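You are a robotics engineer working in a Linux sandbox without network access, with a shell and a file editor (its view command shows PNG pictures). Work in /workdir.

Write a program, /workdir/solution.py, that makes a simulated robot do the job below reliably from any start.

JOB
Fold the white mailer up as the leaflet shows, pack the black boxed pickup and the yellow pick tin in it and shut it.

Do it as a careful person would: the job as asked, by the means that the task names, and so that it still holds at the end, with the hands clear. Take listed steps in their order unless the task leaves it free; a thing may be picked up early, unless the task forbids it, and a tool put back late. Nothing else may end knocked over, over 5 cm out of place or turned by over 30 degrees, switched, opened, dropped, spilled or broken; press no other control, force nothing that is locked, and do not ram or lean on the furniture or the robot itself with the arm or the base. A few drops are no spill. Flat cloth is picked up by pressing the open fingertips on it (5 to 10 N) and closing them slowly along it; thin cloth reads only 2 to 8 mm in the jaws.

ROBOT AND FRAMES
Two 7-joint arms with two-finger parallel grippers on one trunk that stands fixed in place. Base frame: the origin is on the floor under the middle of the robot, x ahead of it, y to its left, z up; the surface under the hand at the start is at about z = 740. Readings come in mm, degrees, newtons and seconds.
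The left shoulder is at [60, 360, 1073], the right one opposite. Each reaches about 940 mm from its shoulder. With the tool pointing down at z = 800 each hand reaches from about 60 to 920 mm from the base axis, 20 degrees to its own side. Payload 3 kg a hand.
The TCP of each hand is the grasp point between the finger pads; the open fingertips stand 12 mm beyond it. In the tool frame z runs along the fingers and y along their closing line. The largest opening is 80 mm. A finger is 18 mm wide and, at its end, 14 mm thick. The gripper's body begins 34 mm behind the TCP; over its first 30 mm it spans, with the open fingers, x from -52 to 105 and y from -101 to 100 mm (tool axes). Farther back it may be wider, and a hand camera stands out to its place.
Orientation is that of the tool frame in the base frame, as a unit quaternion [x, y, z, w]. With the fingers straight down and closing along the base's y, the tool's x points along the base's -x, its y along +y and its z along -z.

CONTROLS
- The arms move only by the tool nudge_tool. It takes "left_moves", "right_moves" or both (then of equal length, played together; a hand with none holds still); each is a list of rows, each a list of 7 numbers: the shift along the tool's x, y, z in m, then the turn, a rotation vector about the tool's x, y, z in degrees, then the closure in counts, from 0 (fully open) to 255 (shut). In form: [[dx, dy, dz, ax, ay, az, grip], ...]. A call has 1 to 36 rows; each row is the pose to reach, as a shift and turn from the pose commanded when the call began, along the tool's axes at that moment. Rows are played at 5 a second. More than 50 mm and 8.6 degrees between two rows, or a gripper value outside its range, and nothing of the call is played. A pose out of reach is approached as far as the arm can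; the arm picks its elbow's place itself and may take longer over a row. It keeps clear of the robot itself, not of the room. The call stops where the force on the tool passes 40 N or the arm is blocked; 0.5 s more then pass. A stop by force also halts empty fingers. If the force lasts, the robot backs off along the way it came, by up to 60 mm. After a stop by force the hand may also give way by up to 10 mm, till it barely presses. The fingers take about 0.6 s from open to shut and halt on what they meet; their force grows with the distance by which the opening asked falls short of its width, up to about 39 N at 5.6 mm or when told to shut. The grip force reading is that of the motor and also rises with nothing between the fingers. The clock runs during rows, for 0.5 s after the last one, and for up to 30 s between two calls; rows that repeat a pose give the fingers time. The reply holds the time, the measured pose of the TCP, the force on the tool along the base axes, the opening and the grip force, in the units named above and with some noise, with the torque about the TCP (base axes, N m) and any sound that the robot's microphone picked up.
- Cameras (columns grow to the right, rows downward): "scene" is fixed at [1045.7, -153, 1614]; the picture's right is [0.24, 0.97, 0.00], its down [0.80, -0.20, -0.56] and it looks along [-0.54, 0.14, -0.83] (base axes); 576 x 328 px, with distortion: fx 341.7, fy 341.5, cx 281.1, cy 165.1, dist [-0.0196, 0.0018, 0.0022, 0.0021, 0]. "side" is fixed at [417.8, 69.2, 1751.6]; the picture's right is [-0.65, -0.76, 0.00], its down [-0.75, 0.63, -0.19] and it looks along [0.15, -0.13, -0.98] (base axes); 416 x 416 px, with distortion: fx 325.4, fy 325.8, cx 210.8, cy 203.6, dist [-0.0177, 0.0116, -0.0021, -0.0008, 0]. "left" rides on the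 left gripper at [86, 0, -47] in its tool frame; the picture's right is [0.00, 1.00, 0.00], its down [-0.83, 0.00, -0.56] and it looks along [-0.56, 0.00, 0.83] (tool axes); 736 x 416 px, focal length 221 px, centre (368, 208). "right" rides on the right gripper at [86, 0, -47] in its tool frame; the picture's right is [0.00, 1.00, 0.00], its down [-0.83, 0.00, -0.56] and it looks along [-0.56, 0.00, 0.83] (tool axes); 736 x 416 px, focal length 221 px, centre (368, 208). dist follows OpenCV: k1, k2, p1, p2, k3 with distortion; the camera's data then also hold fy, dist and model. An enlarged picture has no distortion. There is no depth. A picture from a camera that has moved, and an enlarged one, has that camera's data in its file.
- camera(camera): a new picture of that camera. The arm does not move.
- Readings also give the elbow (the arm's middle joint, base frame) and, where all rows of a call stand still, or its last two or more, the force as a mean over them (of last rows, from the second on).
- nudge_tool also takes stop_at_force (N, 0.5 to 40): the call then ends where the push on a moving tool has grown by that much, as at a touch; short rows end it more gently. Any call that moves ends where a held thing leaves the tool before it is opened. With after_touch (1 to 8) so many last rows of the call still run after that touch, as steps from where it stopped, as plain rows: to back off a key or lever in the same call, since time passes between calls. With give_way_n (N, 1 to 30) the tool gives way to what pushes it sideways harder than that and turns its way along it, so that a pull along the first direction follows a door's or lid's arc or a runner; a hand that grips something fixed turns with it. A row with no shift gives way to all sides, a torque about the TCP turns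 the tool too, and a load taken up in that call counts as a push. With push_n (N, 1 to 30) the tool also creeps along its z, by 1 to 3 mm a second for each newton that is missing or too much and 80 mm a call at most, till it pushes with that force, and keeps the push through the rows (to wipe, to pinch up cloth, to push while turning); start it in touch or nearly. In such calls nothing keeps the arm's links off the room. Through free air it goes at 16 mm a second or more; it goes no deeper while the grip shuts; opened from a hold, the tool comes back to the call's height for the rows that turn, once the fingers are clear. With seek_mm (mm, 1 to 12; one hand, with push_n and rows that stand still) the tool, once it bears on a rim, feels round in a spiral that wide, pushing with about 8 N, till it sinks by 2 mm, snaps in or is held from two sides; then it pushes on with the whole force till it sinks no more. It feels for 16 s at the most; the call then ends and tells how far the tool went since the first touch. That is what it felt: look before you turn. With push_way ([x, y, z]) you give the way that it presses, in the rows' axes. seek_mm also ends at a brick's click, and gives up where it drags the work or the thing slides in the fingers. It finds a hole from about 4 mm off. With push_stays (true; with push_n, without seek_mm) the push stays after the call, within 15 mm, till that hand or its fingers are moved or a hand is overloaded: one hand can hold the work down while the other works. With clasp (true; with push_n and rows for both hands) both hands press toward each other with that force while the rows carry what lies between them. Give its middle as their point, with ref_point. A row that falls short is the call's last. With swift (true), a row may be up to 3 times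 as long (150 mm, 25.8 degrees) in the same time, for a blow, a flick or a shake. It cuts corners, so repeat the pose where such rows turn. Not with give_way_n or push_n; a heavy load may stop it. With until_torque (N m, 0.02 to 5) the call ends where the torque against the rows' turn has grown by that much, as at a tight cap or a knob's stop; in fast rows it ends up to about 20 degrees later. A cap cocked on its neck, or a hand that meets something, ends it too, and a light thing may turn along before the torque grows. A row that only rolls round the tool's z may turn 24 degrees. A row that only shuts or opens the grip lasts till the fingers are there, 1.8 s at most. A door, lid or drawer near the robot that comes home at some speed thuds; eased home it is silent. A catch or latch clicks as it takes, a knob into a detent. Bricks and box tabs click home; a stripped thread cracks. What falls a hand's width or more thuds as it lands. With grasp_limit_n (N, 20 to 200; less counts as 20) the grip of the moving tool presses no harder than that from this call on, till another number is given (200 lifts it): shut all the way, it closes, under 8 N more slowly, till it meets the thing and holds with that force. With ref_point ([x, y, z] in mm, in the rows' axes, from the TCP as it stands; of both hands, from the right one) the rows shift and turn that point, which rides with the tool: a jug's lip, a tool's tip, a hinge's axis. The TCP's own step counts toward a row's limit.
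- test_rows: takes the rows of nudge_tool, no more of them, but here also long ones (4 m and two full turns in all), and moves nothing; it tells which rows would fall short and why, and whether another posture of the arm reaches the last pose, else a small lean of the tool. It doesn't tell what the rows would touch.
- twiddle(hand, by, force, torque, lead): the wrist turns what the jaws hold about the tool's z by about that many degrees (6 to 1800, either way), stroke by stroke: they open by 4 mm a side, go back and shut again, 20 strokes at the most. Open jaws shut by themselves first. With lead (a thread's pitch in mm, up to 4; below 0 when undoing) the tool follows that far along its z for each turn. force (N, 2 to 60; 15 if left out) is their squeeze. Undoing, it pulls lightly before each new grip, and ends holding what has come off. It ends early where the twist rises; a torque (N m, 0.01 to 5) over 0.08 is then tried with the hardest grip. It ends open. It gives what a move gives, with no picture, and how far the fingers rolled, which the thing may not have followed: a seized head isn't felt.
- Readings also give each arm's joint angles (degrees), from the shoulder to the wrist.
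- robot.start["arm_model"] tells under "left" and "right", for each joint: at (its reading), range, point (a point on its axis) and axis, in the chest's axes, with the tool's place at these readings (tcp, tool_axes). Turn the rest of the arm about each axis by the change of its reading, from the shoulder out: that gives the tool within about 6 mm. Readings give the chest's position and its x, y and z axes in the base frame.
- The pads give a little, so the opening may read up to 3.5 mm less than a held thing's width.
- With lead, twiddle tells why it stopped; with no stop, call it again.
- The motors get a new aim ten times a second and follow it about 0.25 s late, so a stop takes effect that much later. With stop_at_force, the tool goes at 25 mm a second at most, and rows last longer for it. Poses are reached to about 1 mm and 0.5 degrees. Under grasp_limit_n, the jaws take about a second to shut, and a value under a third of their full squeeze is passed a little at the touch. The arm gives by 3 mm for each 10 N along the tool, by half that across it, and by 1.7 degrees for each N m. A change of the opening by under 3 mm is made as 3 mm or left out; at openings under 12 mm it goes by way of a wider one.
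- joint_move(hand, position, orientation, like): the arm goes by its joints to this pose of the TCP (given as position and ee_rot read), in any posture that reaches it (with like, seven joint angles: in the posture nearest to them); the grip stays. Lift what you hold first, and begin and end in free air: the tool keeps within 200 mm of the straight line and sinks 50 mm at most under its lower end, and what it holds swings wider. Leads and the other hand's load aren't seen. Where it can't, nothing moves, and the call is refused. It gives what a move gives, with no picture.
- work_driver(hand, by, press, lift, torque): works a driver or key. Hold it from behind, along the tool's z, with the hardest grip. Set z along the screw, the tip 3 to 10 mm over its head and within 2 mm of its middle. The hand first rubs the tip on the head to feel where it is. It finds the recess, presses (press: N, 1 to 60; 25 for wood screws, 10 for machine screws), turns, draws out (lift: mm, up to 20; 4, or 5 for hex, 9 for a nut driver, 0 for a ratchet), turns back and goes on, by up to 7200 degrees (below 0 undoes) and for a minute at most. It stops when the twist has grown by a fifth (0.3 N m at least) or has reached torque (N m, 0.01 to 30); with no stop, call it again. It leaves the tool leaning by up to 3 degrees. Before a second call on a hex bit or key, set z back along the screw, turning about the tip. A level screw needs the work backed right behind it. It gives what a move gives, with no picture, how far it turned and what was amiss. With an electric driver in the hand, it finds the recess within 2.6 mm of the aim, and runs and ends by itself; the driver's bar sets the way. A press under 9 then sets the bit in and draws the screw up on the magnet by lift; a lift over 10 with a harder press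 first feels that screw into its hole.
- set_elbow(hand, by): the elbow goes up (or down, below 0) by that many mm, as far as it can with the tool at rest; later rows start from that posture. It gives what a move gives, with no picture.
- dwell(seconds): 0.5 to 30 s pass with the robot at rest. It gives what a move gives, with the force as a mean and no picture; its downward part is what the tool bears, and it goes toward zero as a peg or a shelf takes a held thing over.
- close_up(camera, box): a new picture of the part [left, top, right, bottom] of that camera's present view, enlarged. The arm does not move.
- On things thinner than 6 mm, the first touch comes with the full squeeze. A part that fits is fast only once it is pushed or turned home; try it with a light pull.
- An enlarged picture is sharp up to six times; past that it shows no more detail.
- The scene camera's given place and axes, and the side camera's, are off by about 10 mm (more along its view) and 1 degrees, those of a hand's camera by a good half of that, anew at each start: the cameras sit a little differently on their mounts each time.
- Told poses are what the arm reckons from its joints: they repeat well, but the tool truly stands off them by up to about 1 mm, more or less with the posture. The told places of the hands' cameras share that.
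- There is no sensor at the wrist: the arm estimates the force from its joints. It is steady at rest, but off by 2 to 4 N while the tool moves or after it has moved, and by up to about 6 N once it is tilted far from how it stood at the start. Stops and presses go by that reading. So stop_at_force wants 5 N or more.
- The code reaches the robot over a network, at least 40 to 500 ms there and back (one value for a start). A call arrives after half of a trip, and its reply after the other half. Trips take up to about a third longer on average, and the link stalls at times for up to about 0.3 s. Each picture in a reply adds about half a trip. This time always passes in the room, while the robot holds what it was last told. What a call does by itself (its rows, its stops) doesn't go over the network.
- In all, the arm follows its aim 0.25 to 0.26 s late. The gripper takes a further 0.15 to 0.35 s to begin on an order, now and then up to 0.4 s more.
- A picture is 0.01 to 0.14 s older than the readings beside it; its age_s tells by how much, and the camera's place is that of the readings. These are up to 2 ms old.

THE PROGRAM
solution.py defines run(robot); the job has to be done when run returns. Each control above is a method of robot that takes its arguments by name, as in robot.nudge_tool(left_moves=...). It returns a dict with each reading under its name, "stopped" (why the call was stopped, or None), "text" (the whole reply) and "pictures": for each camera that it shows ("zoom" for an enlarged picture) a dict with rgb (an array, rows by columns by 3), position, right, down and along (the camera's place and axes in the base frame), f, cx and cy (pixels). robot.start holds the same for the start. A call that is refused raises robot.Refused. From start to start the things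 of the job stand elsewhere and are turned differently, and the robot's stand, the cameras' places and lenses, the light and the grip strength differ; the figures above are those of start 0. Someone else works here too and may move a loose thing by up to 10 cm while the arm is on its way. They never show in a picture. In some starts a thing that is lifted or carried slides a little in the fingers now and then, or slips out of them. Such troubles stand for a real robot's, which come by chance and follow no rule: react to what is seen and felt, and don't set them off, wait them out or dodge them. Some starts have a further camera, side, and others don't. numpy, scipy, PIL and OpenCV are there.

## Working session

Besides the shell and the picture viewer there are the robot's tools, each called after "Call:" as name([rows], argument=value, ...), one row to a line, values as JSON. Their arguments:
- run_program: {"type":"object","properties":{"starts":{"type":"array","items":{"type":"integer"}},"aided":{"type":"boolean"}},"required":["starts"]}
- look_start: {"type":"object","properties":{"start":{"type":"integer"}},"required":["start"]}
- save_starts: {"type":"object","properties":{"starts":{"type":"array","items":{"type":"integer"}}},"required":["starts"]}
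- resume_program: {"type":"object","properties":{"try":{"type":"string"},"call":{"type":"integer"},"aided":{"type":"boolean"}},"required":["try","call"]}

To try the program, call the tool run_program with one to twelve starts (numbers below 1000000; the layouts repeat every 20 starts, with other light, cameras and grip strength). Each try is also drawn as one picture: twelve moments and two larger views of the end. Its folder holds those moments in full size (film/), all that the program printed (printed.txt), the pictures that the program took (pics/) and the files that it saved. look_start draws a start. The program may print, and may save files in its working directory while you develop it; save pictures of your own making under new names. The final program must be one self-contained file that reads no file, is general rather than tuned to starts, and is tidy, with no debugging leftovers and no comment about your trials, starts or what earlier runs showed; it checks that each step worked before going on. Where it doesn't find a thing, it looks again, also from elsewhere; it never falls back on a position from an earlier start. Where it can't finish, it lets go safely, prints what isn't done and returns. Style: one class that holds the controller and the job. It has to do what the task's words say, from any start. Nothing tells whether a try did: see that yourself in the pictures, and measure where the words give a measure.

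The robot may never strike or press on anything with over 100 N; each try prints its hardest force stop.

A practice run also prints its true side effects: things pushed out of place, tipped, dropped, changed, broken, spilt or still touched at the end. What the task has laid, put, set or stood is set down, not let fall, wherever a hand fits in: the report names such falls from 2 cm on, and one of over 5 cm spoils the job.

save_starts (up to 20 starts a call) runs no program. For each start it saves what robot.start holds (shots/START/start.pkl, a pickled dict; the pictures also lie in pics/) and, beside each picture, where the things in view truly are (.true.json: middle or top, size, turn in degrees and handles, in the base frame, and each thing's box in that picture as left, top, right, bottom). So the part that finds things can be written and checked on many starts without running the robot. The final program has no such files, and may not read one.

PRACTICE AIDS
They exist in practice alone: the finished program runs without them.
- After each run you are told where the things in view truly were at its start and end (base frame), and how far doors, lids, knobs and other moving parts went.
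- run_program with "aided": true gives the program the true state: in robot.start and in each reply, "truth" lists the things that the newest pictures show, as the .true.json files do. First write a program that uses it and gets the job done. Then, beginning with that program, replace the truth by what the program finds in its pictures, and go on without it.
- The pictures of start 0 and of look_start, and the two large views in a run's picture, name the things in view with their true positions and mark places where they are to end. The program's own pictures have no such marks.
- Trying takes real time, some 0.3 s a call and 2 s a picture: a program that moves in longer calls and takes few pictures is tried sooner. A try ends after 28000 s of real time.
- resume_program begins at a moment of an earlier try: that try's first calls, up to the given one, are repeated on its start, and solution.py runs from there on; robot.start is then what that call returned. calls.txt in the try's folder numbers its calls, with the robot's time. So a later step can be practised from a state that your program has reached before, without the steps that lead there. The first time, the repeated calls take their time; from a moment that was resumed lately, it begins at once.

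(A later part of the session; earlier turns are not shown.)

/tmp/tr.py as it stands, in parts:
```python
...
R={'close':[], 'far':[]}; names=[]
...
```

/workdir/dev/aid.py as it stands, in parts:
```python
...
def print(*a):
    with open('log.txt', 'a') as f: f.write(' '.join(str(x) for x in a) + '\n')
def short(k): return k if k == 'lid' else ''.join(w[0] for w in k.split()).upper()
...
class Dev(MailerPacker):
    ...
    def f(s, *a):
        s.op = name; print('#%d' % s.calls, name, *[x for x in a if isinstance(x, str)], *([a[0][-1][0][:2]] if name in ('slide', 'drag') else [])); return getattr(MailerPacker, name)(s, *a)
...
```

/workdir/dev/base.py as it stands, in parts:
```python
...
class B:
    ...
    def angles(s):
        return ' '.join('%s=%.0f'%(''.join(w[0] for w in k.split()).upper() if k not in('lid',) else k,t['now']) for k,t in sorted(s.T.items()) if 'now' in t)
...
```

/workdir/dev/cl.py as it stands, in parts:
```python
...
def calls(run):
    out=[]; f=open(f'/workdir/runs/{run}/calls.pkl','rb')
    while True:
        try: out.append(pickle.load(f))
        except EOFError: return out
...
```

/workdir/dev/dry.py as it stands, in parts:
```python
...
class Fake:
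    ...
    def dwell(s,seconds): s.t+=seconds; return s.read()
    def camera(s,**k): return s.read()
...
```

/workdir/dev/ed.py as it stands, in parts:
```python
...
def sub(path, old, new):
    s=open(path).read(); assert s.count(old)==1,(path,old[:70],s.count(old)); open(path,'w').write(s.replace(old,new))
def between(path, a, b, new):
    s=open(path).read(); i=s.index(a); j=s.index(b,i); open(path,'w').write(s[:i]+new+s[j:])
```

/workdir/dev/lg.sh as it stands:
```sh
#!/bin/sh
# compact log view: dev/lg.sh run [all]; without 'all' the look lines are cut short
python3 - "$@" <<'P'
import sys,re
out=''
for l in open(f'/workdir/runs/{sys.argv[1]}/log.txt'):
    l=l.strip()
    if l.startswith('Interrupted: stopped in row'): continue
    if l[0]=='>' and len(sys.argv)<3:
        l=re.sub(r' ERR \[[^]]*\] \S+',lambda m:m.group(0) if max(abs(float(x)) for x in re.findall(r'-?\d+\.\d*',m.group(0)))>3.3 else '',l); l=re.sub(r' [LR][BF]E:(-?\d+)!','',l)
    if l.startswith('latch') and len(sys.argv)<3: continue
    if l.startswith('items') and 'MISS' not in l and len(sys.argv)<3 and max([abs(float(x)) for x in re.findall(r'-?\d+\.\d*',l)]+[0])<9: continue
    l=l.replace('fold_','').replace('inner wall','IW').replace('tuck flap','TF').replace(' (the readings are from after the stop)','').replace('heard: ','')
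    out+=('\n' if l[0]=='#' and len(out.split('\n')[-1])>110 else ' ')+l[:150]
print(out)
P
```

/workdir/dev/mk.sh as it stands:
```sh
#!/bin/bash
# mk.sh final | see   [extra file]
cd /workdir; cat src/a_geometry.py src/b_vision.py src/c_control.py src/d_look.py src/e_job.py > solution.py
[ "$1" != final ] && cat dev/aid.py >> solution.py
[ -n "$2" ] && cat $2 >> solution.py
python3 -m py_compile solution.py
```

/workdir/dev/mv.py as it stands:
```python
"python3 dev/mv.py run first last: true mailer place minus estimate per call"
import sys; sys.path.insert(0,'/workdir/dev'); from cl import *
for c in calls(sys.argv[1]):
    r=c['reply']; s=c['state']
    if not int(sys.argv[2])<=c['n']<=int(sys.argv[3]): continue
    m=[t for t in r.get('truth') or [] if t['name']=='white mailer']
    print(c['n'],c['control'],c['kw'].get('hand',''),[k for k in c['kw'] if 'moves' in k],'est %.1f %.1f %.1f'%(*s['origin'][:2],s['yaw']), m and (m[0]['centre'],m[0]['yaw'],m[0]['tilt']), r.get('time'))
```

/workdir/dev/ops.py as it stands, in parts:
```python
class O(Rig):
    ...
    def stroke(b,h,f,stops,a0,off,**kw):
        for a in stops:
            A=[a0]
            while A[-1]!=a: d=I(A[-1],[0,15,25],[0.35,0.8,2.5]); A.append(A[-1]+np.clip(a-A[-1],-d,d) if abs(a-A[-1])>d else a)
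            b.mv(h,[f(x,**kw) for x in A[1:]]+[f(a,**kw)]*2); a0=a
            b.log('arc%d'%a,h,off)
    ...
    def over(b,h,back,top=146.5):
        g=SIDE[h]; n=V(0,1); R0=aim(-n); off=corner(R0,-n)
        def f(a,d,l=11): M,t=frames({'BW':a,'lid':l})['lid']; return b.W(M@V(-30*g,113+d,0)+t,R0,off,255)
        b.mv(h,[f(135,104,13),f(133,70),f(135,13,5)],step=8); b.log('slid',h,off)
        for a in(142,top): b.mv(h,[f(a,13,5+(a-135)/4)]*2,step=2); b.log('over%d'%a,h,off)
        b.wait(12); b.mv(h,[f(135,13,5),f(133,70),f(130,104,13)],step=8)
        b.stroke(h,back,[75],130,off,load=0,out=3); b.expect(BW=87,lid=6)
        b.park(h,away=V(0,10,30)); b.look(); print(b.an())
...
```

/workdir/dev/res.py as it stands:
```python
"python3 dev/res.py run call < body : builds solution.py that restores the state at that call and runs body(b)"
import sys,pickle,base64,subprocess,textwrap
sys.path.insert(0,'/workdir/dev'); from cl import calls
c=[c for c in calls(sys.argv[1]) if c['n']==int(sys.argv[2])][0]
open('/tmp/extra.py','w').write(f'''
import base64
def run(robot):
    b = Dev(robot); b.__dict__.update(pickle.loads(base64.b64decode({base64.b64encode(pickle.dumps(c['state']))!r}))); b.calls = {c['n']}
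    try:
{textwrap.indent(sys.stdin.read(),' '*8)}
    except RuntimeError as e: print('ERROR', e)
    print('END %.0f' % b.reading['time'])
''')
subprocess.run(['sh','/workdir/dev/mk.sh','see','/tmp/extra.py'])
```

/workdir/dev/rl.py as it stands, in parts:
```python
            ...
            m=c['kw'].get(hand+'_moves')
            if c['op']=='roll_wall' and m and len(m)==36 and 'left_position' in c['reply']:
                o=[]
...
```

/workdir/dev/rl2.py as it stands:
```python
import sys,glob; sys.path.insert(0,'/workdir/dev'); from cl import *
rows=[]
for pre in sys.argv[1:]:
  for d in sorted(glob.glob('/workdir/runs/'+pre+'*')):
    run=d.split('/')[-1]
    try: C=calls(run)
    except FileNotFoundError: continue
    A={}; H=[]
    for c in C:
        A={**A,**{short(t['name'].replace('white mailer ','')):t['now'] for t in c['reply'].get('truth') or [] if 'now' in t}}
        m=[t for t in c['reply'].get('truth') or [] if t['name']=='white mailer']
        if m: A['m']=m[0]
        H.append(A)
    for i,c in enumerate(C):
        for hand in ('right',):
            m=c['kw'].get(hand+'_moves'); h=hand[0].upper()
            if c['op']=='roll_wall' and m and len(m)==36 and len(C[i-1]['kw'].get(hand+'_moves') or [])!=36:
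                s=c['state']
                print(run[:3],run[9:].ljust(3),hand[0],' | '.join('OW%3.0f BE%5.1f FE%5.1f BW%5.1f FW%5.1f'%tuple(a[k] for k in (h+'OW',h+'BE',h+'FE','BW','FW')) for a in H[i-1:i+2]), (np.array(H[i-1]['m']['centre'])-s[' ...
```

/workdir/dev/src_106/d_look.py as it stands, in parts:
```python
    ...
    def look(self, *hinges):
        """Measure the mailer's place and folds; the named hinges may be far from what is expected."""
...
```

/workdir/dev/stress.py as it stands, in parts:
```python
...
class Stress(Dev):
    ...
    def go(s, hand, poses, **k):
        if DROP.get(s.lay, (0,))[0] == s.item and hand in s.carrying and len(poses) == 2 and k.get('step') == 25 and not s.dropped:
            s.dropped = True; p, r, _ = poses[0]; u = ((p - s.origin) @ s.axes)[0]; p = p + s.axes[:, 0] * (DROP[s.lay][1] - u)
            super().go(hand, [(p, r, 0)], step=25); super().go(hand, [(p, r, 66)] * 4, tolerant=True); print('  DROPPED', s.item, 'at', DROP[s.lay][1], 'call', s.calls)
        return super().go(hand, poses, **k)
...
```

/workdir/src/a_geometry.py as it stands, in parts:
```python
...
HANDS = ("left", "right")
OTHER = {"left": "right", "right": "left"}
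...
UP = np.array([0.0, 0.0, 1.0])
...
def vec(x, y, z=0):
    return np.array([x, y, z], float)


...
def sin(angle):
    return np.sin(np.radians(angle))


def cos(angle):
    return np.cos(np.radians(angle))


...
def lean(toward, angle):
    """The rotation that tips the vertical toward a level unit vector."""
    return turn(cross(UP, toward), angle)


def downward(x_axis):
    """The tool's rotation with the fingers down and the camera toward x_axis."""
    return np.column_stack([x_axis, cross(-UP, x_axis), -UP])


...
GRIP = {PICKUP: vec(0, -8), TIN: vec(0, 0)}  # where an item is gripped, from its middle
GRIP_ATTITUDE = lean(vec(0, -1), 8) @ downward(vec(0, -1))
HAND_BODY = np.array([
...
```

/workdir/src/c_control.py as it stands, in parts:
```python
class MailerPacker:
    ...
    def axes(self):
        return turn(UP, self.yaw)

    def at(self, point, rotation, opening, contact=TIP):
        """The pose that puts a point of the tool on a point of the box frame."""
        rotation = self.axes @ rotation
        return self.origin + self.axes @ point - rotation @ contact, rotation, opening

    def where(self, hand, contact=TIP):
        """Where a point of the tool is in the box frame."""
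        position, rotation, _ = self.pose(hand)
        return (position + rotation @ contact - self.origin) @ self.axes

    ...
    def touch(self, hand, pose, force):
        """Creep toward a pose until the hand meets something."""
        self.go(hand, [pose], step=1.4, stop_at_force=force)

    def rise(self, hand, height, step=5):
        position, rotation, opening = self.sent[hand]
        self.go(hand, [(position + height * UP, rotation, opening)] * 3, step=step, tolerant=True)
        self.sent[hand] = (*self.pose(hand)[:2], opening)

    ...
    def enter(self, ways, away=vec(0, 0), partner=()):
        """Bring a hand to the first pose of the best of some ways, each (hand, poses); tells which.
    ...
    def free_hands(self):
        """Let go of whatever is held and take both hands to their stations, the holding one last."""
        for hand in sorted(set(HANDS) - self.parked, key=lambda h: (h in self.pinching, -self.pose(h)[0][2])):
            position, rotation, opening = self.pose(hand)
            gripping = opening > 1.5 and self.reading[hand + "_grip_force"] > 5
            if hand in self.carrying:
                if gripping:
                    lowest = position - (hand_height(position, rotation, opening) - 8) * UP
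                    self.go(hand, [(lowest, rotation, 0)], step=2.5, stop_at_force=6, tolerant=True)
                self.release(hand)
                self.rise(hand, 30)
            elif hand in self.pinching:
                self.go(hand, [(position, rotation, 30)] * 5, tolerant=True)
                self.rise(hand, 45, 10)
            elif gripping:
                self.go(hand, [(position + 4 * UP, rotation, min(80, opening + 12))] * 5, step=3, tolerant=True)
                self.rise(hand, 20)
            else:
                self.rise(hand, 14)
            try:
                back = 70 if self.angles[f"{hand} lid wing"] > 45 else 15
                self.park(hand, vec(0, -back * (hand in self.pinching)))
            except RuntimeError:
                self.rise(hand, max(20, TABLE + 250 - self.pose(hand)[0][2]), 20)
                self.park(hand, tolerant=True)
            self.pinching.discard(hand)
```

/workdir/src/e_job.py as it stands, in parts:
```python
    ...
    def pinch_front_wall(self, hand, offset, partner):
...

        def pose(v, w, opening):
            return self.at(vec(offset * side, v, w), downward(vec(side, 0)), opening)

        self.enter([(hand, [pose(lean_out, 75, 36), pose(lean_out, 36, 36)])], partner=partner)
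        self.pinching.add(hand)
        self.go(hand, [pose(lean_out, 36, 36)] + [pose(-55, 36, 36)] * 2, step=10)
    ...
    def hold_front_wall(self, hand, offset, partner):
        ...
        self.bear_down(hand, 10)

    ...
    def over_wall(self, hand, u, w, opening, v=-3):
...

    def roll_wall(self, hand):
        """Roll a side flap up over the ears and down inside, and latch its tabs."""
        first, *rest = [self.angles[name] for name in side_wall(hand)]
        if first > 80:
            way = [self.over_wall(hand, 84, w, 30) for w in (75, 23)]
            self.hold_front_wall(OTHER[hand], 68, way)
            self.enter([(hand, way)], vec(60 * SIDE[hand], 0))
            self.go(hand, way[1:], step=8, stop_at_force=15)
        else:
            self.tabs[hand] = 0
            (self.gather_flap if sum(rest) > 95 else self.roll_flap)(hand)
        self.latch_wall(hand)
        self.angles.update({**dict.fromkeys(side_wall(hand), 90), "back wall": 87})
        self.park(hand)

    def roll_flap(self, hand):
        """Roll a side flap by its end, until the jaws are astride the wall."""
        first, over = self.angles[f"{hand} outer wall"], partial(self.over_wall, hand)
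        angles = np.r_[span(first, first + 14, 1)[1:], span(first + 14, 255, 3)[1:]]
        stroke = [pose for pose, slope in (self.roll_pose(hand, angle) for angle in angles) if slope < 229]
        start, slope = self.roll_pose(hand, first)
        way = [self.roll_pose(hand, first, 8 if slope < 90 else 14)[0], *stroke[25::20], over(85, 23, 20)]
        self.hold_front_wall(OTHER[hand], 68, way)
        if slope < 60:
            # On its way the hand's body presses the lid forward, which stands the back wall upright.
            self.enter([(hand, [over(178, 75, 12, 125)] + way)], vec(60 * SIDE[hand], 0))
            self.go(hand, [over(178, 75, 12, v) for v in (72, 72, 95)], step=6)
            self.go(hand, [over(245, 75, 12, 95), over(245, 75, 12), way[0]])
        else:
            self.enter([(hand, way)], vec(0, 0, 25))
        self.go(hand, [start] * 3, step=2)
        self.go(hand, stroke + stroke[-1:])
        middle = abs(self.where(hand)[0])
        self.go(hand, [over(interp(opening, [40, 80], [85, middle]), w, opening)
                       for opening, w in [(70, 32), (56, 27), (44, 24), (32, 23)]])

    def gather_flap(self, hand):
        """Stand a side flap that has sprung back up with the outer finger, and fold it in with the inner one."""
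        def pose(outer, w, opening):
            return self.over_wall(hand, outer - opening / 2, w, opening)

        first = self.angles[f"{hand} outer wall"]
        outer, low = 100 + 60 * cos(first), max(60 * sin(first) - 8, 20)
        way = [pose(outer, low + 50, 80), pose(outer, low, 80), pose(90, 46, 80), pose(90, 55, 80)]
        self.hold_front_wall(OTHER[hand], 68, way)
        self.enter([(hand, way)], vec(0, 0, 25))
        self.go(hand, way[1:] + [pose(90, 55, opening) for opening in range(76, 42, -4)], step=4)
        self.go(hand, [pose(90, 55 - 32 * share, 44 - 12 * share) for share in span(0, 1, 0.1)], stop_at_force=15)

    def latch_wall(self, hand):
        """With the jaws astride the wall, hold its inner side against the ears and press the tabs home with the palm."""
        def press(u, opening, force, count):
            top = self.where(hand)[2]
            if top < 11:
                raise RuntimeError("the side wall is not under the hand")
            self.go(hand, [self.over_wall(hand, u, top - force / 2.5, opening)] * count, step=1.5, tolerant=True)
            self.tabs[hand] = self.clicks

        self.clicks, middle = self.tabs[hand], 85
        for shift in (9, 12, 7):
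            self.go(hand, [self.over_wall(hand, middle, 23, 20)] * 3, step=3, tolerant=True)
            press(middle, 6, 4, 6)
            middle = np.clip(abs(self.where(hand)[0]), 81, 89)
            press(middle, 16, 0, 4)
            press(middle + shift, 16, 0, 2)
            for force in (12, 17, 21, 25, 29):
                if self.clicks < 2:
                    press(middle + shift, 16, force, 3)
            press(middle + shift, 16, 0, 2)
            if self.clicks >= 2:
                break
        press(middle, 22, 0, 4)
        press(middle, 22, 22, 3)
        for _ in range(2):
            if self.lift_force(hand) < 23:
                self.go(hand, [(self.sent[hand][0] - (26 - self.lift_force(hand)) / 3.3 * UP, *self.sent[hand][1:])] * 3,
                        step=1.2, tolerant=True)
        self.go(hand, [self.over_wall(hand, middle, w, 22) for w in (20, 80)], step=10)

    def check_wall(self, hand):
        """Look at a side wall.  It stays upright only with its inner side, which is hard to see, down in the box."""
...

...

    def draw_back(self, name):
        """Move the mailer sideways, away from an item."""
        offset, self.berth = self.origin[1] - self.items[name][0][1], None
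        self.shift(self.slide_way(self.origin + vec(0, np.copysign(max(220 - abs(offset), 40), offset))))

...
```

```bash
cd /workdir && export PYTHONPATH=dev:$PYTHONPATH; sh dev/lg.sh 108_start104 all | cut -c1-260 | head -9; python3 dev/bx.py 108_start104 178 203 BW lid TF | cut -c1-170; echo; python3 dev/bx.py 108_start118 468 486 pickup | cut -c1-200; grep -A1 "SHORT 476" runs/108_start118/log.txt | head -2
```

```text
 >1 376,3,-36  q1.00 ERR [-2.9 -4.1] -0.1 >2 379,7,-36  q1.00 items3 pickup err [-0.9 -1. ] 0 pick tin err [5.1 2. ] -0 table 184..622 (card 182..598) [array([669.3, 200.1]), array([ 618.1, -216.7])]
#15 slide [269. -20.] >5 275,-22,-86  q1.00 #40 slide [269. -20.] >6 271,-20,-89  q1.00 #67 curl TF >7 270,-20,-89 TF=8 q1.00
#85 curl TF >8 266,-20,-89 TF=19 q1.00 #103 slide [284.1 -20. ] >9 284,-21,-90  q1.00 #132 crease_front_wall >10 284,-21,-90 FW=19 q1.00
#154 back_wall >11 284,-21,-90 BW=87 LBE=-12 RBE=-10 q0.92 items12 pickup err [-1.9 -1.1] 0 pick tin err [3.1 0.9] -0
#185 slide [417.   0.] STOP 195 row 5 (right hand):  41 N (t ROUTE left 8 [-168.9  -31.9   19.5] ROUTE right 9 [ 67.  -32.2  16.9] >13 284,-21,-90  q0.12 BAD ERR [ 93.1 -90.4] 58.9 BW:81! TF:15! RLW:6! >14 195,72,-147 BW=82 TF=11 RLW=5 q0.93 >15 196,73,-147 TF
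#221 slide [417.   0.] SHORT 227 right hand out of reach, approached as far as the arm can: row 7 (row 7: the arm would meet the robot's body; short by 4.0 mm and 0.0 degree Interrupted: a pose was out of reach >17 197,74,-147  q0.97 items18 pickup err [-1.9 -
#244 slide [417.   0.] SHORT 250 right hand out of reach, approached as far as the arm can: row 7 (row 7: the arm would meet the robot's body; short by 4.0 mm and 0.0 degree Interrupted: a pose was out of reach >19 198,74,-147  q0.96 items20 pickup err [-1.9 -
#267 slide [417.   0.] SHORT 272 right hand out of reach, approached as far as the arm can: row 9 (row 9: joint 4 at its end (1 is at the shoulder); short by 3.0 mm and 0.0  Interrupted: a pose was out of reach SHORT 273 right hand out of reach, approached as 
#289 slide [417.   0.] SHORT 294 right hand out of reach, approached as far as the arm can: row 10 (row 10: joint 4 at its end (1 is at the shoulder); short by 9.0 mm and 0. Interrupted: a pose was out of reach SHORT 295 right hand out of reach, approached as 
180 joint l [-260.   27.  311.] w68 F1 284,-21,-90 TF=20 lid=2 lid[  0.  58. 113.] 
182 joint r [260.  25. 311.] w0 F1 284,-21,-90 TF=20 lid=2 lid[  0.  58. 113.] 
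186 joint l [-289.  167.  294.] w68 F2 284,-21,-90 TF=20 lid=2 lid[  0.  58. 113.] 
187 joint l [-298.  205.  292.] w68 F2 284,-21,-90 TF=20 lid=2 lid[  0.  58. 113.] 
188 joint l [-298.  246.  112.] w68 F3 284,-21,-90 TF=20 lid=2 lid[  0.  58. 113.] 
189 nudge l [-168.  -38.   14.] w0 F3 284,-21,-90 BW=87 lid=2 TF=20 lid[  0.  58. 113.] 
190 nudge l [-169.  -38.    6.] w0 F3 284,-21,-90 BW=87 lid=2 TF=20 lid[  0.  58. 113.] stopped in row 8 (left hand): the force on the tool changed by as much
191 joint r [302. 244. 112.] w0 F1 284,-21,-90 BW=86 lid=1 TF=20 lid[  0.  60. 113.] 
192 nudge r [ 69. -39.  13.] w0 F1 187,69,-147 BW=79 lid=-2 TF=15 lid[-25. -56. 111.] 
193 nudge r [ 69. -38.   3.] w0 F2 187,69,-147 BW=79 lid=-2 lid[-25. -56. 111.] stopped in row 8 (right hand): the force on the tool changed by as muc
194 nudge l [-169.  -38.    6.] w0 F9 r [ 69. -38.   3.] w0 F12 187,69,-147 BW=79 lid=-2 lid[-25. -56. 111.] 
195 nudge l [-169.  -32.    6.] w0 F3 r [ 70. -31.   4.] w6 F1 194,70,-148 BW=78 lid=-1 lid[-25. -49. 110.] stopped in row 5 (right hand): the force on the tool passed it
196 nudge l [-169.  -32.   20.] w0 F1 194,70,-148 BW=78 lid=-1 lid[-25. -49. 110.] 
197 nudge l [-299.  247.  112.] w0 F2 194,71,-148 BW=78 lid=-1 TF=15 lid[-26. -48. 110.] 
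198 nudge r [ 67. -32.  17.] w0 F-1 194,71,-148 BW=78 lid=-1 TF=15 lid[-26. -48. 110.] 
199 nudge r [301. 243. 113.] w0 F0 194,73,-147 lid=-0 TF=15 BW=81 lid[-34. -51. 112.] 
200 joint l [-202.   26.  305.] w0 F2 195,73,-147 TF=15 lid=-0 BW=81 lid[-34. -51. 112.] 
202 joint r [202.  34. 306.] w0 F-0 195,73,-147 TF=15 lid=-0 BW=81 lid[-34. -50. 112.] 

468 joint l [-299.  127.  109.] w30 F1 408,-41,-90 pickup[-312.  -43.    9.] 
469 nudge l [-316.  -50.   65.] w66 F2 408,-41,-90 pickup[-312.  -43.    9.] 
471 nudge l [-316.  -48.    9.] w66 F1 408,-41,-90 pickup[-312.  -43.    9.] 
472 nudge l [-316.  -48.    9.] w39 F3 408,-41,-90 pickup[-313.  -42.    9.] 
473 nudge l [-316.  -48.    9.] w39 F1 408,-41,-90 pickup[-313.  -42.    9.] 
474 nudge l [-316.  -49.   44.] w39 F-0 408,-41,-90 pickup[-314.  -42.   45.] 
475 nudge l [-266.  -28.   90.] w39 F1 408,-41,-90 pickup[-266.  -21.   90.] 
476 nudge l [-64. -30.  89.] w39 F0 408,-41,-90 pickup[-64. -22.  89.] 
477 nudge l [-65. -30.  71.] w39 F2 407,-40,-90 pickup[-65. -23.  71.] stopped in row 9 (left hand): the force on the tool changed by as much
478 nudge l [-65. -30.  71.] w47 F2 407,-40,-90 pickup[-64. -23.  70.] 
479 nudge l [-66. -31.  99.] w47 F2 407,-40,-90 pickup[-64. -23.  70.] 
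480 nudge l [-283.  117.  109.] w47 F2 407,-40,-90 pickup[-64. -23.  70.] 
481 nudge l [-283.  115.  117.] w47 F2 407,-40,-90 pickup[-64. -23.  70.] 
482 nudge l [-300.  127.  110.] w47 F2 407,-40,-90 pickup[-64. -23.  70.] 
483 joint l [-202.  -35.  306.] w47 F2 407,-40,-90 pickup[-64. -23.  70.] 
485 joint r [202.  35. 306.] w22 F0 407,-40,-90 pickup[-64. -23.  70.] 
  SHORT 476 left hand out of reach, approached as far as the arm can: row 9 (row 9: joint 5, 6 at its end (1 is at the shoulder); short by 13.0 mm and 0.0 degrees)
Interrupted: a pose was out of reach
```

```bash
cd /workdir && cat src/a_geometry.py | sed -n 200,381p
```

```text
    start, goal = arm_frames(hand, first)[:2], (position, rotation)
    for pose in blend(start, goal, fractions(start, goal, 80, 20)) + [goal]:
        first = track(hand, first, *pose)
    if np.linalg.norm(arm_frames(hand, first)[0] - position) > 2:
        return []
    found = []
    for way in (1, -1):
        joints, drift = first, vec(way, 0) @ np.eye(3, 7)
        for i in range(26):
            tool, _, points, axes, _ = arm_frames(hand, joints)
            line, elbow = unit(points[4] - points[0]), points[3] - points[0]
            above = unit(UP - line * line[2])
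            swivel = np.degrees(np.arctan2(-side * elbow @ cross(above, line), elbow @ above))
            wrapped = np.r_[joints[:6], (joints[6] + 225) % 360 - 225]
            if not -30 < swivel < 80:
                if i:
                    break
            elif joint_slack(wrapped) > 3 and all(np.abs(wrapped - other).max() > 9 for other, _ in found):
                found.append((wrapped, swivel))
            free = np.linalg.svd(np.vstack([np.cross(axes, tool - points).T / 1000, axes.T]))[2][-1]
            drift = free * np.sign(free @ drift)
            joints = track(hand, joints + 14 * drift, position, rotation)
    return found


def courses(hand, poses):
    """For each posture that can go on through all poses: its start, slack, swivel and shapes.

    The slack is small where a joint nears its end or has to race.
    """
    found = []
    for start, swivel in postures(hand, *poses[0][:2]):
        joints, slack, shapes = start, joint_slack(start), [arm_shape(hand, start)]
        for a, b in zip(poses, poses[1:]):
            for pose in blend(a, b, fractions(a, b, 60, 15)):
                before, joints = joints, track(hand, joints, *pose)
                slack = min(slack, joint_slack(joints), 45 - np.abs(joints - before).max())
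            shapes.append(arm_shape(hand, joints))
        if all(np.linalg.norm(shape[0] - pose[0]) < 2 for shape, pose in zip(shapes, poses)):
            found.append((start, slack, swivel, shapes))
    return found


def cramp(hand, position):
    """How much too near to its shoulder a place is for a hand that points down."""
    return max(0, 325 - np.linalg.norm((position - SHOULDER[hand])[:2]))


def forearm_gap(a, b):
    """The least gap between either arm's forearm and the other arm, for two arm shapes."""
    gaps = []
    for (_, _, balls), (position, rotation, others) in ((a, b), (b, a)):
        balls, radius = balls[:FOREARM], BALL_RADIUS[:FOREARM]
        gaps.append((box_distances(HAND_BODY[:5], (balls - position) @ rotation) - radius).min() + 10)
        gaps.append((np.linalg.norm(balls[:, None] - others, axis=2) - radius[:, None] - BALL_RADIUS).min())
    return min(gaps)


def hand_gap(a, b):
    """The least gap between the hands at two poses."""
    if np.linalg.norm(a[0] - b[0]) > 400:
        return np.inf
    return min(box_distance(hand_boxes(q[2]), (hand_points(round(p[2])) @ p[1].T + p[0] - q[0]) @ q[1])
               for p, q in ((a, b), (b, a)))


def course_merit(course, other_shape):
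    _, slack, swivel, shapes = course
    gap = min(forearm_gap(shape, other_shape) for shape in shapes)
    return min(gap - 25, 3 * (slack - 4), 45) - 0.1 * abs(swivel - 20)


# ---------------------------------------------------------------- the mailer

def build_panels():
    """name: (parent, the crease's distance from the middle, outward direction, outline when flat)."""
    def mirror(outline, su, sv=1):
        return [(su * u, sv * v) for u, v in outline]

    def across_u(half):
        return half + mirror(half[::-1], -1)

    def across_v(half):
        return half + mirror(half[::-1], 1, -1)

    panels = {
        "base": (None, 0, vec(0, 0), across_u([(88, -54), (88, 54)])),
        "front wall": ("base", 54, vec(0, -1), across_u([(4, -102.8), (8.7, -106.6), (10.5, -112.5),
                                                         (85.2, -112.5), (85.2, -54)])),
        "back wall": ("base", 54, vec(0, 1), across_u([(85.2, 54), (85.2, 113)])),
        "lid": ("back wall", 113, vec(0, 1), across_u([(77.4, 113), (77.4, 217)])),
        "tuck flap": ("lid", 217, vec(0, 1), across_u([(72.3, 217), (72.3, 245), (69, 257.5), (59.8, 266.7),
                                                       (47.3, 270)]))}
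    ear = [(85, 57), (130.5, 57), (134.5, 61), (134.5, 96), (110, 109), (85, 111)]
    wing = [(77.4, 114), (88, 116), (100, 125), (110, 135), (126.5, 158), (126.5, 193), (77.4, 210)]
    for name, side in SIDE.items():
        for part, parent, crease, outline in (
                ("front ear", "front wall", 85, mirror(ear, 1, -1)),
                ("back ear", "back wall", 85, ear),
                ("lid wing", "lid", 77.4, wing),
                ("outer wall", "base", 88, across_v([(88, 55.3), (147.3, 55.3)])),
                ("wall top", f"{name} outer wall", 147.3, across_v([(147.3, 51.3), (154.3, 51.3)])),
                ("inner wall", f"{name} wall top", 154.3, across_v([(154.3, 51.3), (210.7, 48.3)]))):
            panels[f"{name} {part}"] = (parent, crease, vec(side, 0), mirror(outline, side))
    return panels


PANELS = build_panels()
HINGES = list(PANELS)[1:]


def slide_spots(flat):
    """Pairs of places for the left and the right hand to slide the blank by, the best first."""
    v = -8 if flat else -30
    pairs = [((-left, v), (right, v)) for left, right in ((182, 182), (182, 120), (120, 182), (120, 120), (182, 55), (55, 182))]
    return pairs + [((-182, v), (45, 150)), ((-45, 150), (182, v))] if flat else pairs


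def side_wall(side):
    """The three hinges of a side wall, from the base outward."""
    return [f"{side} outer wall", f"{side} wall top", f"{side} inner wall"]


def panel_frames(angles):
    """Each panel's rotation and shift from where it lies flat, in the box frame."""
    frames = {"base": (np.eye(3), np.zeros(3))}
    for name in HINGES:
        parent, crease, outward, _ = PANELS[name]
        rotation, shift = frames[parent]
        fold = turn(cross(outward, UP), angles.get(name, 0))
        pivot = crease * outward + UP * CARD / 2
        frames[name] = (rotation @ fold, shift + rotation @ (pivot - fold @ pivot))
    return frames


def sample_panels():
    """Points on the flat mailer: along the outlines (with their outward normals) and inside them."""
    rim, normals, rim_panel, inner, inner_panel = [], [], [], [], []
    for index, (_, _, _, outline) in enumerate(PANELS.values()):
        corners = np.array(outline, np.float32)
        sense = np.sign(cv2.contourArea(corners, True))
        for a, b in zip(corners, np.roll(corners, -1, 0)):
            count = int(np.linalg.norm(b - a) / 7) + 1
            rim += [vec(*(a + (b - a) * (i + 0.5) / count), CARD / 2) for i in range(count)]
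            normals += [sense * unit(vec(b[1] - a[1], a[0] - b[0]))] * count
            rim_panel += [index] * count
        low, high = corners.min(0), corners.max(0)
        for u in np.arange(low[0] + 7, high[0] - 4, 14):
            for v in np.arange(low[1] + 7, high[1] - 4, 14):
                if cv2.pointPolygonTest(corners, (float(u), float(v)), True) > 3:
                    inner.append(vec(u, v, CARD / 2))
                    inner_panel.append(index)
    return map(np.array, (rim, normals, rim_panel, inner, inner_panel))


RIM, RIM_NORMAL, RIM_PANEL, INNER, INNER_PANEL = sample_panels()


def stacked_frames(angles, origin, axes):
    """The rotations and shifts of all panels as arrays, for a box frame with this origin and these axes."""
    rotations, shifts = map(np.array, zip(*panel_frames(angles).values()))
    return axes @ rotations, shifts @ axes.T + origin


def place(frames, points, panels):
    """Where points of the flat mailer are, given the frames of their panels."""
    return np.einsum("nij,nj->ni", frames[0][panels], points) + frames[1][panels]


def card_points(angles, origin, axes):
    return place(stacked_frames(angles, origin, axes), np.vstack([RIM, INNER]), np.r_[RIM_PANEL, INNER_PANEL])


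def item_outline(name):
    """The outline of an item seen from above, about its middle."""
    length, width, _ = ITEM_SIZE[name]
    if name == TIN:
        return np.array([vec(cos(a), sin(a)) * length / 2 for a in range(0, 360, 15)])
    corners = np.array([vec(1, 1), vec(-1, 1), vec(-1, -1), vec(1, -1)]) * vec(length, width) / 2
    return np.vstack([np.linspace(a, b, 7)[1:] for a, b in zip(corners, np.roll(corners, 1, 0))])
```

```bash
cd /workdir && export PYTHONPATH=dev:$PYTHONPATH; cat > dev/sh.py <<'E'
"python3 dev/sh.py thr prefix...: calls in which the true mailer moved by more than thr (mm at the corner), outside slides"
import sys,glob; sys.path.insert(0,'/workdir/dev'); from cl import *
from collections import defaultdict
thr=float(sys.argv[1]); G=defaultdict(list)
for pre in sys.argv[2:]:
  for d in sorted(glob.glob('/workdir/runs/'+pre+'*')):
    run=d.split('/')[-1]
    try: C=calls(run)
    except FileNotFoundError: continue
    last=None; A={}
    for c in C:
        r=c['reply']; s=c['state']
        A.update({short(t['name'].replace('white mailer ','')):t['now'] for t in r.get('truth') or [] if 'now' in t})
        m=[t for t in r.get('truth') or [] if t['name']=='white mailer']
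        if not m: continue
        now=np.r_[m[0]['centre'][:2],m[0]['yaw']]
        if last is not None and c['op'] not in('slide','drag','draw_back','curl'):
            e=now-last; size=np.hypot(*e[:2])+abs(e[2])*1.0
            if size>thr:
                hand=c['kw'].get('hand') or ('left' if 'left_moves' in c['kw'] else 'right')
                if hand+'_position' in r:
                    Z=Rotation.from_euler('z',s['yaw'],degrees=True).as_matrix(); R=Rotation.from_quat(r[hand+'_ee_rot']).as_matrix()
                    p=(np.array(r[hand+'_position'])+R[:,2]*11.6-s['origin'])@Z
                    G[c['op'],c['control'][:5],int(round(abs(p[0])/30)*30),int(round(p[1]/40)*40),int(round(p[2]/30)*30),int(round(r[hand+'_width']/15)*15)].append('%s/%d:%.0f(l%.0f)'%(run[9:],c['n'],size,A.get('lid',0)))
        last=now
for k in sorted(G): print(*k,'n=%d'%len(G[k]),*sorted(G[k],key=lambda x:-int(x.split(':')[1].split('(')[0]))[:5])
E
python3 dev/sh.py 4.5 105_ 106_ 108_ | cut -c1-200
```

```text
crease_front_wall nudge 30 80 270 0 n=36 64/112:13(l11) 69/85:13(l11) 104/141:13(l11) 108/61:13(l11) 109/153:13(l12)
crease_front_wall nudge 30 160 210 0 n=11 51/85:6(l13) 43/109:5(l13) 47/84:5(l13) 56/84:5(l14) 70/84:5(l13)
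crease_front_wall nudge 30 200 210 0 n=4 42/109:5(l13) 57/84:5(l13) 73/86:5(l12) 103/114:5(l12)
crease_front_wall nudge 30 240 90 0 n=36 47/87:18(l2) 51/88:18(l2) 64/114:18(l2) 108/63:18(l2) 109/155:18(l2)
crease_front_wall nudge 30 280 30 0 n=1 41/84:5(l1)
fold_back_wall nudge 30 0 60 0 n=5 46/110:9(l5) 51/110:9(l6) 100/212:6(l5) 45/222:5(l4) 55/135:5(l4)
fold_ear nudge 60 -40 30 0 n=1 60/277:5(l5)
fold_front_wall nudge 60 -40 30 0 n=5 51/163:10(l3) 59/232:5(l6) 60/162:5(l6) 73/164:5(l1) 105/212:5(l11)
fold_wing nudge 30 -40 30 0 n=34 60/545:15(l4) 109/622:15(l5) 59/571:14(l5) 41/550:13(l3) 78/510:13(l3)
fold_wing nudge 30 -40 60 30 n=20 109/620:13(l4) 78/508:12(l2) 102/671:11(l2) 107/574:11(l1) 61/515:10(l2)
fold_wing nudge 30 -40 90 30 n=10 59/569:12(l4) 60/543:12(l3) 41/548:11(l3) 70/514:11(l2) 56/498:9(l1)
fold_wing nudge 300 120 120 30 n=1 56/489:16(l1)
pack joint 210 40 300 60 n=1 51/436:27(l3)
pack nudge 30 0 90 45 n=1 47/461:7(l-0)
roll_wall nudge 60 -40 30 0 n=6 105/432:10(l8) 105/464:8(l8) 105/517:7(l8) 105/492:5(l7) 105/557:5(l7)
roll_wall nudge 60 -40 60 30 n=4 105/430:7(l8) 59/476:6(l4) 105/462:5(l8) 105/515:5(l8)
roll_wall nudge 60 -40 90 30 n=7 105/446:17(l8) 105/474:12(l7) 105/499:12(l8) 105/524:11(l8) 105/420:9(l8)
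roll_wall nudge 90 0 30 15 n=4 55/432:5(l2) 72/367:5(l0) 100/448:5(l0) 103/443:5(l2)
roll_wall nudge 90 0 30 30 n=1 107/355:5(l2)
roll_wall nudge 90 0 60 75 n=3 105/469:22(l8) 105/470:8(l8) 105/471:7(l8)
shut nudge 0 -40 90 45 n=12 47/529:6(l65) 103/670:6(l65) 107/604:6(l66) 45/615:5(l67) 46/529:5(l67)
shut nudge 0 -40 90 60 n=13 76/570:8(l66) 43/570:7(l66) 48/527:7(l66) 41/577:6(l67) 55/564:6(l66)
shut nudge 0 0 90 30 n=2 102/700:12(l47) 72/544:5(l47)
shut nudge 0 0 120 30 n=2 74/608:9(l15) 60/569:6(l14)
shut nudge 0 40 120 15 n=1 101/650:9(l12)
shut nudge 0 40 120 30 n=3 47/526:6(l9) 51/540:6(l10) 69/556:5(l12)
shut nudge 0 40 150 30 n=5 57/554:7(l5) 72/542:6(l8) 118/644:6(l8) 64/567:5(l10) 73/568:5(l8)
```

```bash
cd /workdir && export PYTHONPATH=dev:$PYTHONPATH; for r in 108_start102 108_start107; do grep -n "pack\|Interr\|thud\|DROP" runs/$r/log.txt | head -8; done; python3 - <<'E'
import sys; sys.path.insert(0,'dev'); from cl import *
import subprocess
for run in ('108_start102','108_start107'):
    C=calls(run); ns=[c['n'] for c in C if c['op']=='pack' and c['kw'].get('grasp_limit_n')==20][:2]
    for n in ns: print(subprocess.run(f'python3 dev/bx.py {run} {n} {n+5} pickup',shell=True,capture_output=True,text=True).stdout)
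E
```

```text
51:#464 pack pickup
53:Interrupted: the pickup is not held well
59:#501 pack pickup
64:#534 pack pick tin
66:  heard: thud
67:  DROPPED pick tin at 122 call 545
68:Interrupted: the pick tin does not go into the box
76:#590 pack pick tin
48:#423 pack pickup
50:Interrupted: the pickup is not held well
56:#458 pack pickup
58:Interrupted: the pickup is not held well
64:#493 pack pickup
69:#524 pack pick tin
470 nudge l [-324.   52.    9.] w39 F1 461,-39,-89 pickup[-318.   52.    9.] 
471 nudge l [-323.   52.    9.] w39 F1 461,-39,-89 pickup[-318.   52.    9.] 
472 nudge l [-324.   51.   45.] w39 F-0 461,-39,-89 pickup[-319.   52.   44.] 
473 nudge l [-278.  -11.   79.] w24 F1 461,-39,-89 pickup[-286.    5.    9.] stopped in row 10 (left hand): the held thing left the tool; the comma
474 nudge l [-265.  -28.   90.] w0 F2 461,-39,-89 pickup[-286.    5.    9.] 
475 nudge l [-265.  -28.   90.] w8 F1 461,-39,-89 pickup[-286.    5.    9.] 

507 nudge l [-291.   -1.    9.] w39 F0 461,-39,-89 pickup[-287.    6.    9.] 
508 nudge l [-291.   -1.    9.] w39 F2 461,-39,-89 pickup[-287.    6.    9.] 
509 nudge l [-291.   -1.   45.] w39 F1 461,-39,-89 pickup[-287.    6.   46.] 
510 nudge l [-265.  -28.   90.] w39 F1 461,-39,-89 pickup[-265.  -19.   90.] 
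511 nudge l [-28.  -5.  84.] w39 F-0 461,-39,-89 pickup[-29.   5.  85.] 
512 nudge l [-28.  -5.  22.] w39 F1 461,-39,-89 pickup[-29.   5.  22.] 

428 nudge l [-320.    1.    9.] w39 F2 458,-97,-89 pickup[-314.   10.    9.] 
429 nudge l [-320.    1.    9.] w39 F2 458,-97,-89 pickup[-314.   10.    9.] 
430 nudge l [-320.    1.   45.] w40 F-0 458,-97,-89 pickup[-316.    6.    9.] 
431 nudge l [-316.   -0.   47.] w23 F-0 458,-97,-89 pickup[-316.    6.    9.] stopped in row 1 (left hand): the held thing left the tool; the comman
432 nudge l [-266.  -28.   90.] w0 F0 458,-97,-89 pickup[-316.    6.    9.] 
433 nudge l [-265.  -28.   90.] w8 F0 458,-97,-89 pickup[-316.    6.    9.] 

463 nudge l [-322.   -3.    9.] w39 F1 458,-97,-89 pickup[-315.    5.    9.] 
464 nudge l [-322.   -3.    9.] w39 F0 458,-97,-89 pickup[-315.    5.    9.] 
465 nudge l [-322.   -3.   46.] w39 F-2 458,-97,-89 pickup[-316.    5.   46.] 
466 nudge l [-280.  -22.   77.] w28 F0 458,-97,-89 pickup[-293.   -5.    9.] stopped in row 5 (left hand): the held thing left the tool; the comman
467 nudge l [-266.  -28.   90.] w0 F1 458,-97,-89 pickup[-293.   -5.    9.] 
468 nudge l [-266.  -28.   90.] w8 F1 458,-97,-89 pickup[-293.   -5.    9.] 
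```

```bash
cd /workdir && export PYTHONPATH=dev:$PYTHONPATH; rm -rf dev/src_108; cp -r src dev/src_108; cat dev/ed.py; python3 - <<'E'
from ed import *
sub(J,'''        def pose(v, w, opening):
            return self.at(vec(offset * side, v, w), downward(vec(side, 0)), opening)

        self.enter([(hand, [pose(lean_out, 75, 36), pose(lean_out, 36, 36)])], partner=partner)
''','''        def pose(v, w, opening, tilt=0):
            return self.at(vec(offset * side, v, w), lean(vec(0, -1), tilt) @ downward(vec(side, 0)), opening)

        self.enter([(hand, [pose(lean_out, 75, 36, LID_DODGE), pose(lean_out, 36, 36)])], partner=partner)
''')
sub(A,'''GRIP_ATTITUDE = lean''','''LID_DODGE = 15  # the lean that keeps a hand over the front wall off the standing lid
GRIP_ATTITUDE = lean''')
sub(C,'''                self.rise(hand, 45, 10)
''','''                self.go(hand, [(position + 42 * UP, lean(-self.axes[:, 1], LID_DODGE) @ rotation, 30)] * 3,
                        step=10, tolerant=True)
''')
sub(J,'''            (self.gather_flap if sum(rest) > 95 else self.roll_flap)(hand)
''','''            (self.gather_flap if sum(rest) > 105 else self.roll_flap)(hand)
            self.fold_in(hand)
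''')
sub(J,'if slope < 229]','if slope < 205]')
between(J,'''        middle = abs(self.where(hand)[0])
        self.go(hand, [over(interp''','''    def latch_wall(''','''
    def gather_flap(self, hand):
        """Stand a side flap that has sprung back up again with the outer finger."""
        def pose(outer, w):
            return self.over_wall(hand, outer - 40, w, 80)

        first = self.angles[f"{hand} outer wall"]
        outer, low = 100 + 60 * cos(first), max(60 * sin(first) - 8, 20)
        way = [pose(outer, low + 50), pose(outer, low), pose(97, 46), pose(97, 58)]
        self.hold_front_wall(OTHER[hand], 68, way)
        self.enter([(hand, way)], vec(0, 0, 25))
        self.go(hand, way[1:], step=4)

    def fold_in(self, hand):
        """Stand a side flap against the ears with the outer finger, and fold its end down with the inner one."""
        def ease_to(outer, w, opening, **options):
            u, _, height = np.abs(self.where(hand))
            stages = np.linspace([u, height, self.sent[hand][2]], [outer - opening / 2, w, opening], 11)
            self.go(hand, [self.over_wall(hand, *stage) for stage in stages], **options)

        ease_to(97, 53, 48)
        self.touch(hand, self.over_wall(hand, 82 - 24, 53, 48), 8)
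        ease_to(abs(self.where(hand)[0]) + 24 + 8, 23, 32, stop_at_force=15)

''')
E
sed -n '/def roll_flap/,/def latch_wall/p' src/e_job.py
```

```text
A,V,C,L,J=['/workdir/src/%s.py'%n for n in ('a_geometry','b_vision','c_control','d_look','e_job')]
def sub(path, old, new):
    s=open(path).read(); assert s.count(old)==1,(path,old[:70],s.count(old)); open(path,'w').write(s.replace(old,new))
def between(path, a, b, new):
    s=open(path).read(); i=s.index(a); j=s.index(b,i); open(path,'w').write(s[:i]+new+s[j:])
    def roll_flap(self, hand):
        """Roll a side flap by its end, until the jaws are astride the wall."""
        first, over = self.angles[f"{hand} outer wall"], partial(self.over_wall, hand)
        angles = np.r_[span(first, first + 14, 1)[1:], span(first + 14, 255, 3)[1:]]
        stroke = [pose for pose, slope in (self.roll_pose(hand, angle) for angle in angles) if slope < 205]
        start, slope = self.roll_pose(hand, first)
        way = [self.roll_pose(hand, first, 8 if slope < 90 else 14)[0], *stroke[25::20], over(85, 23, 20)]
        self.hold_front_wall(OTHER[hand], 68, way)
        if slope < 60:
            # On its way the hand's body presses the lid forward, which stands the back wall upright.
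            self.enter([(hand, [over(178, 75, 12, 125)] + way)], vec(60 * SIDE[hand], 0))
            self.go(hand, [over(178, 75, 12, v) for v in (72, 72, 95)], step=6)
            self.go(hand, [over(245, 75, 12, 95), over(245, 75, 12), way[0]])
        else:
            self.enter([(hand, way)], vec(0, 0, 25))
        self.go(hand, [start] * 3, step=2)
        self.go(hand, stroke + stroke[-1:])

    def gather_flap(self, hand):
        """Stand a side flap that has sprung back up again with the outer finger."""
        def pose(outer, w):
            return self.over_wall(hand, outer - 40, w, 80)

        first = self.angles[f"{hand} outer wall"]
        outer, low = 100 + 60 * cos(first), max(60 * sin(first) - 8, 20)
        way = [pose(outer, low + 50), pose(outer, low), pose(97, 46), pose(97, 58)]
        self.hold_front_wall(OTHER[hand], 68, way)
        self.enter([(hand, way)], vec(0, 0, 25))
        self.go(hand, way[1:], step=4)

    def fold_in(self, hand):
        """Stand a side flap against the ears with the outer finger, and fold its end down with the inner one."""
        def ease_to(outer, w, opening, **options):
            u, _, height = np.abs(self.where(hand))
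            stages = np.linspace([u, height, self.sent[hand][2]], [outer - opening / 2, w, opening], 11)
            self.go(hand, [self.over_wall(hand, *stage) for stage in stages], **options)

        ease_to(97, 53, 48)
        self.touch(hand, self.over_wall(hand, 82 - 24, 53, 48), 8)
        ease_to(abs(self.where(hand)[0]) + 24 + 8, 23, 32, stop_at_force=15)

    def latch_wall(self, hand):
```

```bash
cd /workdir && export PYTHONPATH=dev:$PYTHONPATH; python3 - <<'E'
from ed import *
sub(J,'*stroke[25::20], over(85, 23, 20)]','*stroke[25::20], over(62, 53, 48), over(85, 23, 20)]')
E
sed -n 426,430p runs/108_start105/calls.txt | cut -c1-150
python3 dev/res.py 108_start105 428 <<'E'
b.look(); b.origin = b.origin + vec(0, -6)
b.roll_wall('right'); b.free_hands(); b.check_wall('right')
E
```

```text
426 1168.1 s close_up
427 1168.5 s close_up
428 1169.0 s camera
429 1173.8 s joint_move
430 1177.8 s nudge_tool
```

Call:
resume_program(try="108_start105", call=428, aided=true)

```text
start 105: the program crashed; ended at 1169 s after 0 calls; force stops 0; side effects: none; picture: runs/109_start105/film.png
truly, at the start (base frame, mm): white mailer middle [566.0, 23.0, 741.0], turned -38.0 degrees; black boxed pickup middle [580.0, 334.0, 749.0], turned 82.0 degrees; white mailer inside top [568.0, 26.0, 743.0], turned -38.0 degrees; yellow pick tin middle [566.0, -330.0, 748.0], turned -74.0 degrees; white mailer left back ear middle [530.0, 155.0, 741.0], turned to 0.0 degrees (shut 90.0, open 0.0); white mailer left lid wing middle [590.0, 214.0, 741.0], turned to 0.0 degrees (shut 90.0, open 0.0); white mailer left inner wall middle [421.0, 136.0, 741.0], turned to 0.0 degrees (shut 90.0, open 0.0); white mailer left wall top middle [447.0, 116.0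, 741.0], turned to 0.0 degrees (shut 90.0, open 0.0); white mailer left outer wall middle [472.0, 96.0, 741.0], turned to -0.0 degrees (shut 90.0, open 0.0); white mailer right front ear middle [601.0, -109.0, 741.0], turned to -0.0 degrees (shut 90.0, open 0.0); white mailer back wall middle [617.0, 89.0, 741.0], turned to -0.0 degrees (shut 90.0, open 0.0); white mailer lid middle [667.0, 154.0, 741.0], turned to -0.0 degrees (shut 90.0, open 0.0); white mailer right inner wall middle [710.0, -90.0, 741.0], turned to 0.0 degrees (shut 90.0, open 0.0); white mailer tuck flap middle [715.0, 215.0, 741.0], turned to -0.0 degrees (shut 90.0, open 0.0); white mailer right wall top middle [685.0, -70.0, 741.0], turned to 0.0 degrees (shut 90.0, open 0.0); white mailer left front ear middle [429.0, 25.0, 741.0], turned to -0.0 degrees (shut 90.0, open 0.0)
truly, at the end (base frame, mm): white mailer middle [469.0, -36.0, 741.0], turned -87.0 degrees; black boxed pickup middle [580.0, 334.0, 749.0], turned 82.0 degrees; white mailer inside top [473.0, -36.0, 743.0], turned -87.0 degrees; yellow pick tin middle [566.0, -330.0, 748.0], turned -74.0 degrees; white mailer right lid wing middle [524.0, -132.0, 853.0], turned to 0.0 degrees (shut 90.0, open 0.0); white mailer tuck flap middle [503.0, -34.0, 928.0], turned to 20.8 degrees (shut 90.0, open 0.0); white mailer left lid wing middle [515.0, 65.0, 853.0], turned to 0.3 degrees (shut 90.0, open 0.0); white mailer left wall top middle [465.0, 49.0, 801.0], turned to 88.0 degrees (shut 90.0, open 0.0); white mailer lid middle [519.0, -34.0, 853.0], turned to 7.7 degrees (shut 90.0, open 0.0); white mailer right back ear middle [504.0, -122.0, 770.0], turned to 82.9 degrees (shut 90.0, open 0.0); white mailer left outer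 wall middle [464.0, 53.0, 771.0], turned to 89.5 degrees (shut 90.0, open 0.0); white mailer right inner wall middle [477.0, -218.0, 748.0], turned to 12.4 degrees (shut 90.0, open 0.0); white mailer left front ear middle [434.0, 48.0, 770.0], turned to 89.5 degrees (shut 90.0, open 0.0); white mailer left inner wall middle [465.0, 45.0, 772.0], turned to 91.3 degrees (shut 90.0, open 0.0); white mailer right front ear middle [442.0, -123.0, 770.0], turned to 88.6 degrees (shut 90.0, open 0.0); white mailer left back ear middle [496.0, 51.0, 770.0], turned to 89.4 degrees (shut 90.0, open 0.0)
truly, parts that move: white mailer left back ear turns from 90 (shut) to 0 (open) degrees: 0 at the start, -17.6 to 140.2 on the way, 89.4 at the end; white mailer left lid wing turns from 90 (shut) to 0 (open) degrees: 0 at the start, 0 to 0.3 on the way, 0.3 at the end; white mailer left inner wall turns from 90 (shut) to 0 (open) degrees: 0 at the start, 0 to 133.9 on the way, 91.3 at the end; white mailer left wall top turns from 90 (shut) to 0 (open) degrees: 0 at the start, -5.5 to 89.2 on the way, 88 at the end; white mailer left outer wall turns from 90 (shut) to 0 (open) degrees: -0 at the start, -2 to 90.6 on the way, 89.5 at the end; white mailer right front ear turns from 90 (shut) to 0 (open) degrees: -0 at the start, -25.3 to 150.5 on the way, 88.6 at the end; white mailer back wall turns from 90 (shut) to 0 (open) degrees: -0 at the start, -0 to 144 on the way, 87.9 at the end; white mailer lid turns from 90 (shut) to 0 (open) degrees: -0 at the start, -0.1 to 22.5 on the way, 7.7 at the end
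Traceback (most recent call last):
  File "solution.py", line 1947, in run
    b.look(); b.origin = b.origin + vec(0, -6)
    ~~~~~~^^
  File "solution.py", line 1097, in look
    if self.fit(self.side_views(hinges, shift, height), hinges):
                ~~~~~~~~~~~~~~~^^^^^^^^^^^^^^^^^^^^^^^
  File "solution.py", line 1859, in side_views
    v = super().side_views(*a, **k)
  File "solution.py", line 1012, in side_views
    return [self.view(hand, points) for hand in HANDS]
            ~~~~~~~~~^^^^^^^^^^^^^^
  File "solution.py", line 988, in view
    whole = self.robot.start["pictures"][hand]
            ~~~~~~~~~~~~~~~~~~~~~~~~~~~~^^^^^^
KeyError: 'left'
```

```bash
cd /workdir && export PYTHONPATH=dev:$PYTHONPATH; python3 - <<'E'
from ed import *
sub('/workdir/dev/res.py','''def run(robot):
    b = Dev''','''def run(robot):
    for h in HANDS:
        if h not in robot.start.setdefault('pictures', {{}}): robot.start['pictures'][h] = robot.camera(camera=h)['pictures'][h]
    if 'left_position' not in robot.start: robot.start.update({{k: v for k, v in robot.dwell(seconds=0.5).items() if k != 'pictures'}})
    b = Dev''')
E
python3 dev/res.py 108_start105 429 <<'E'
b.look(); b.origin = b.origin + vec(0, -6)
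b.roll_wall('right'); b.free_hands(); b.check_wall('right')
E
```

```text
(no output)
```

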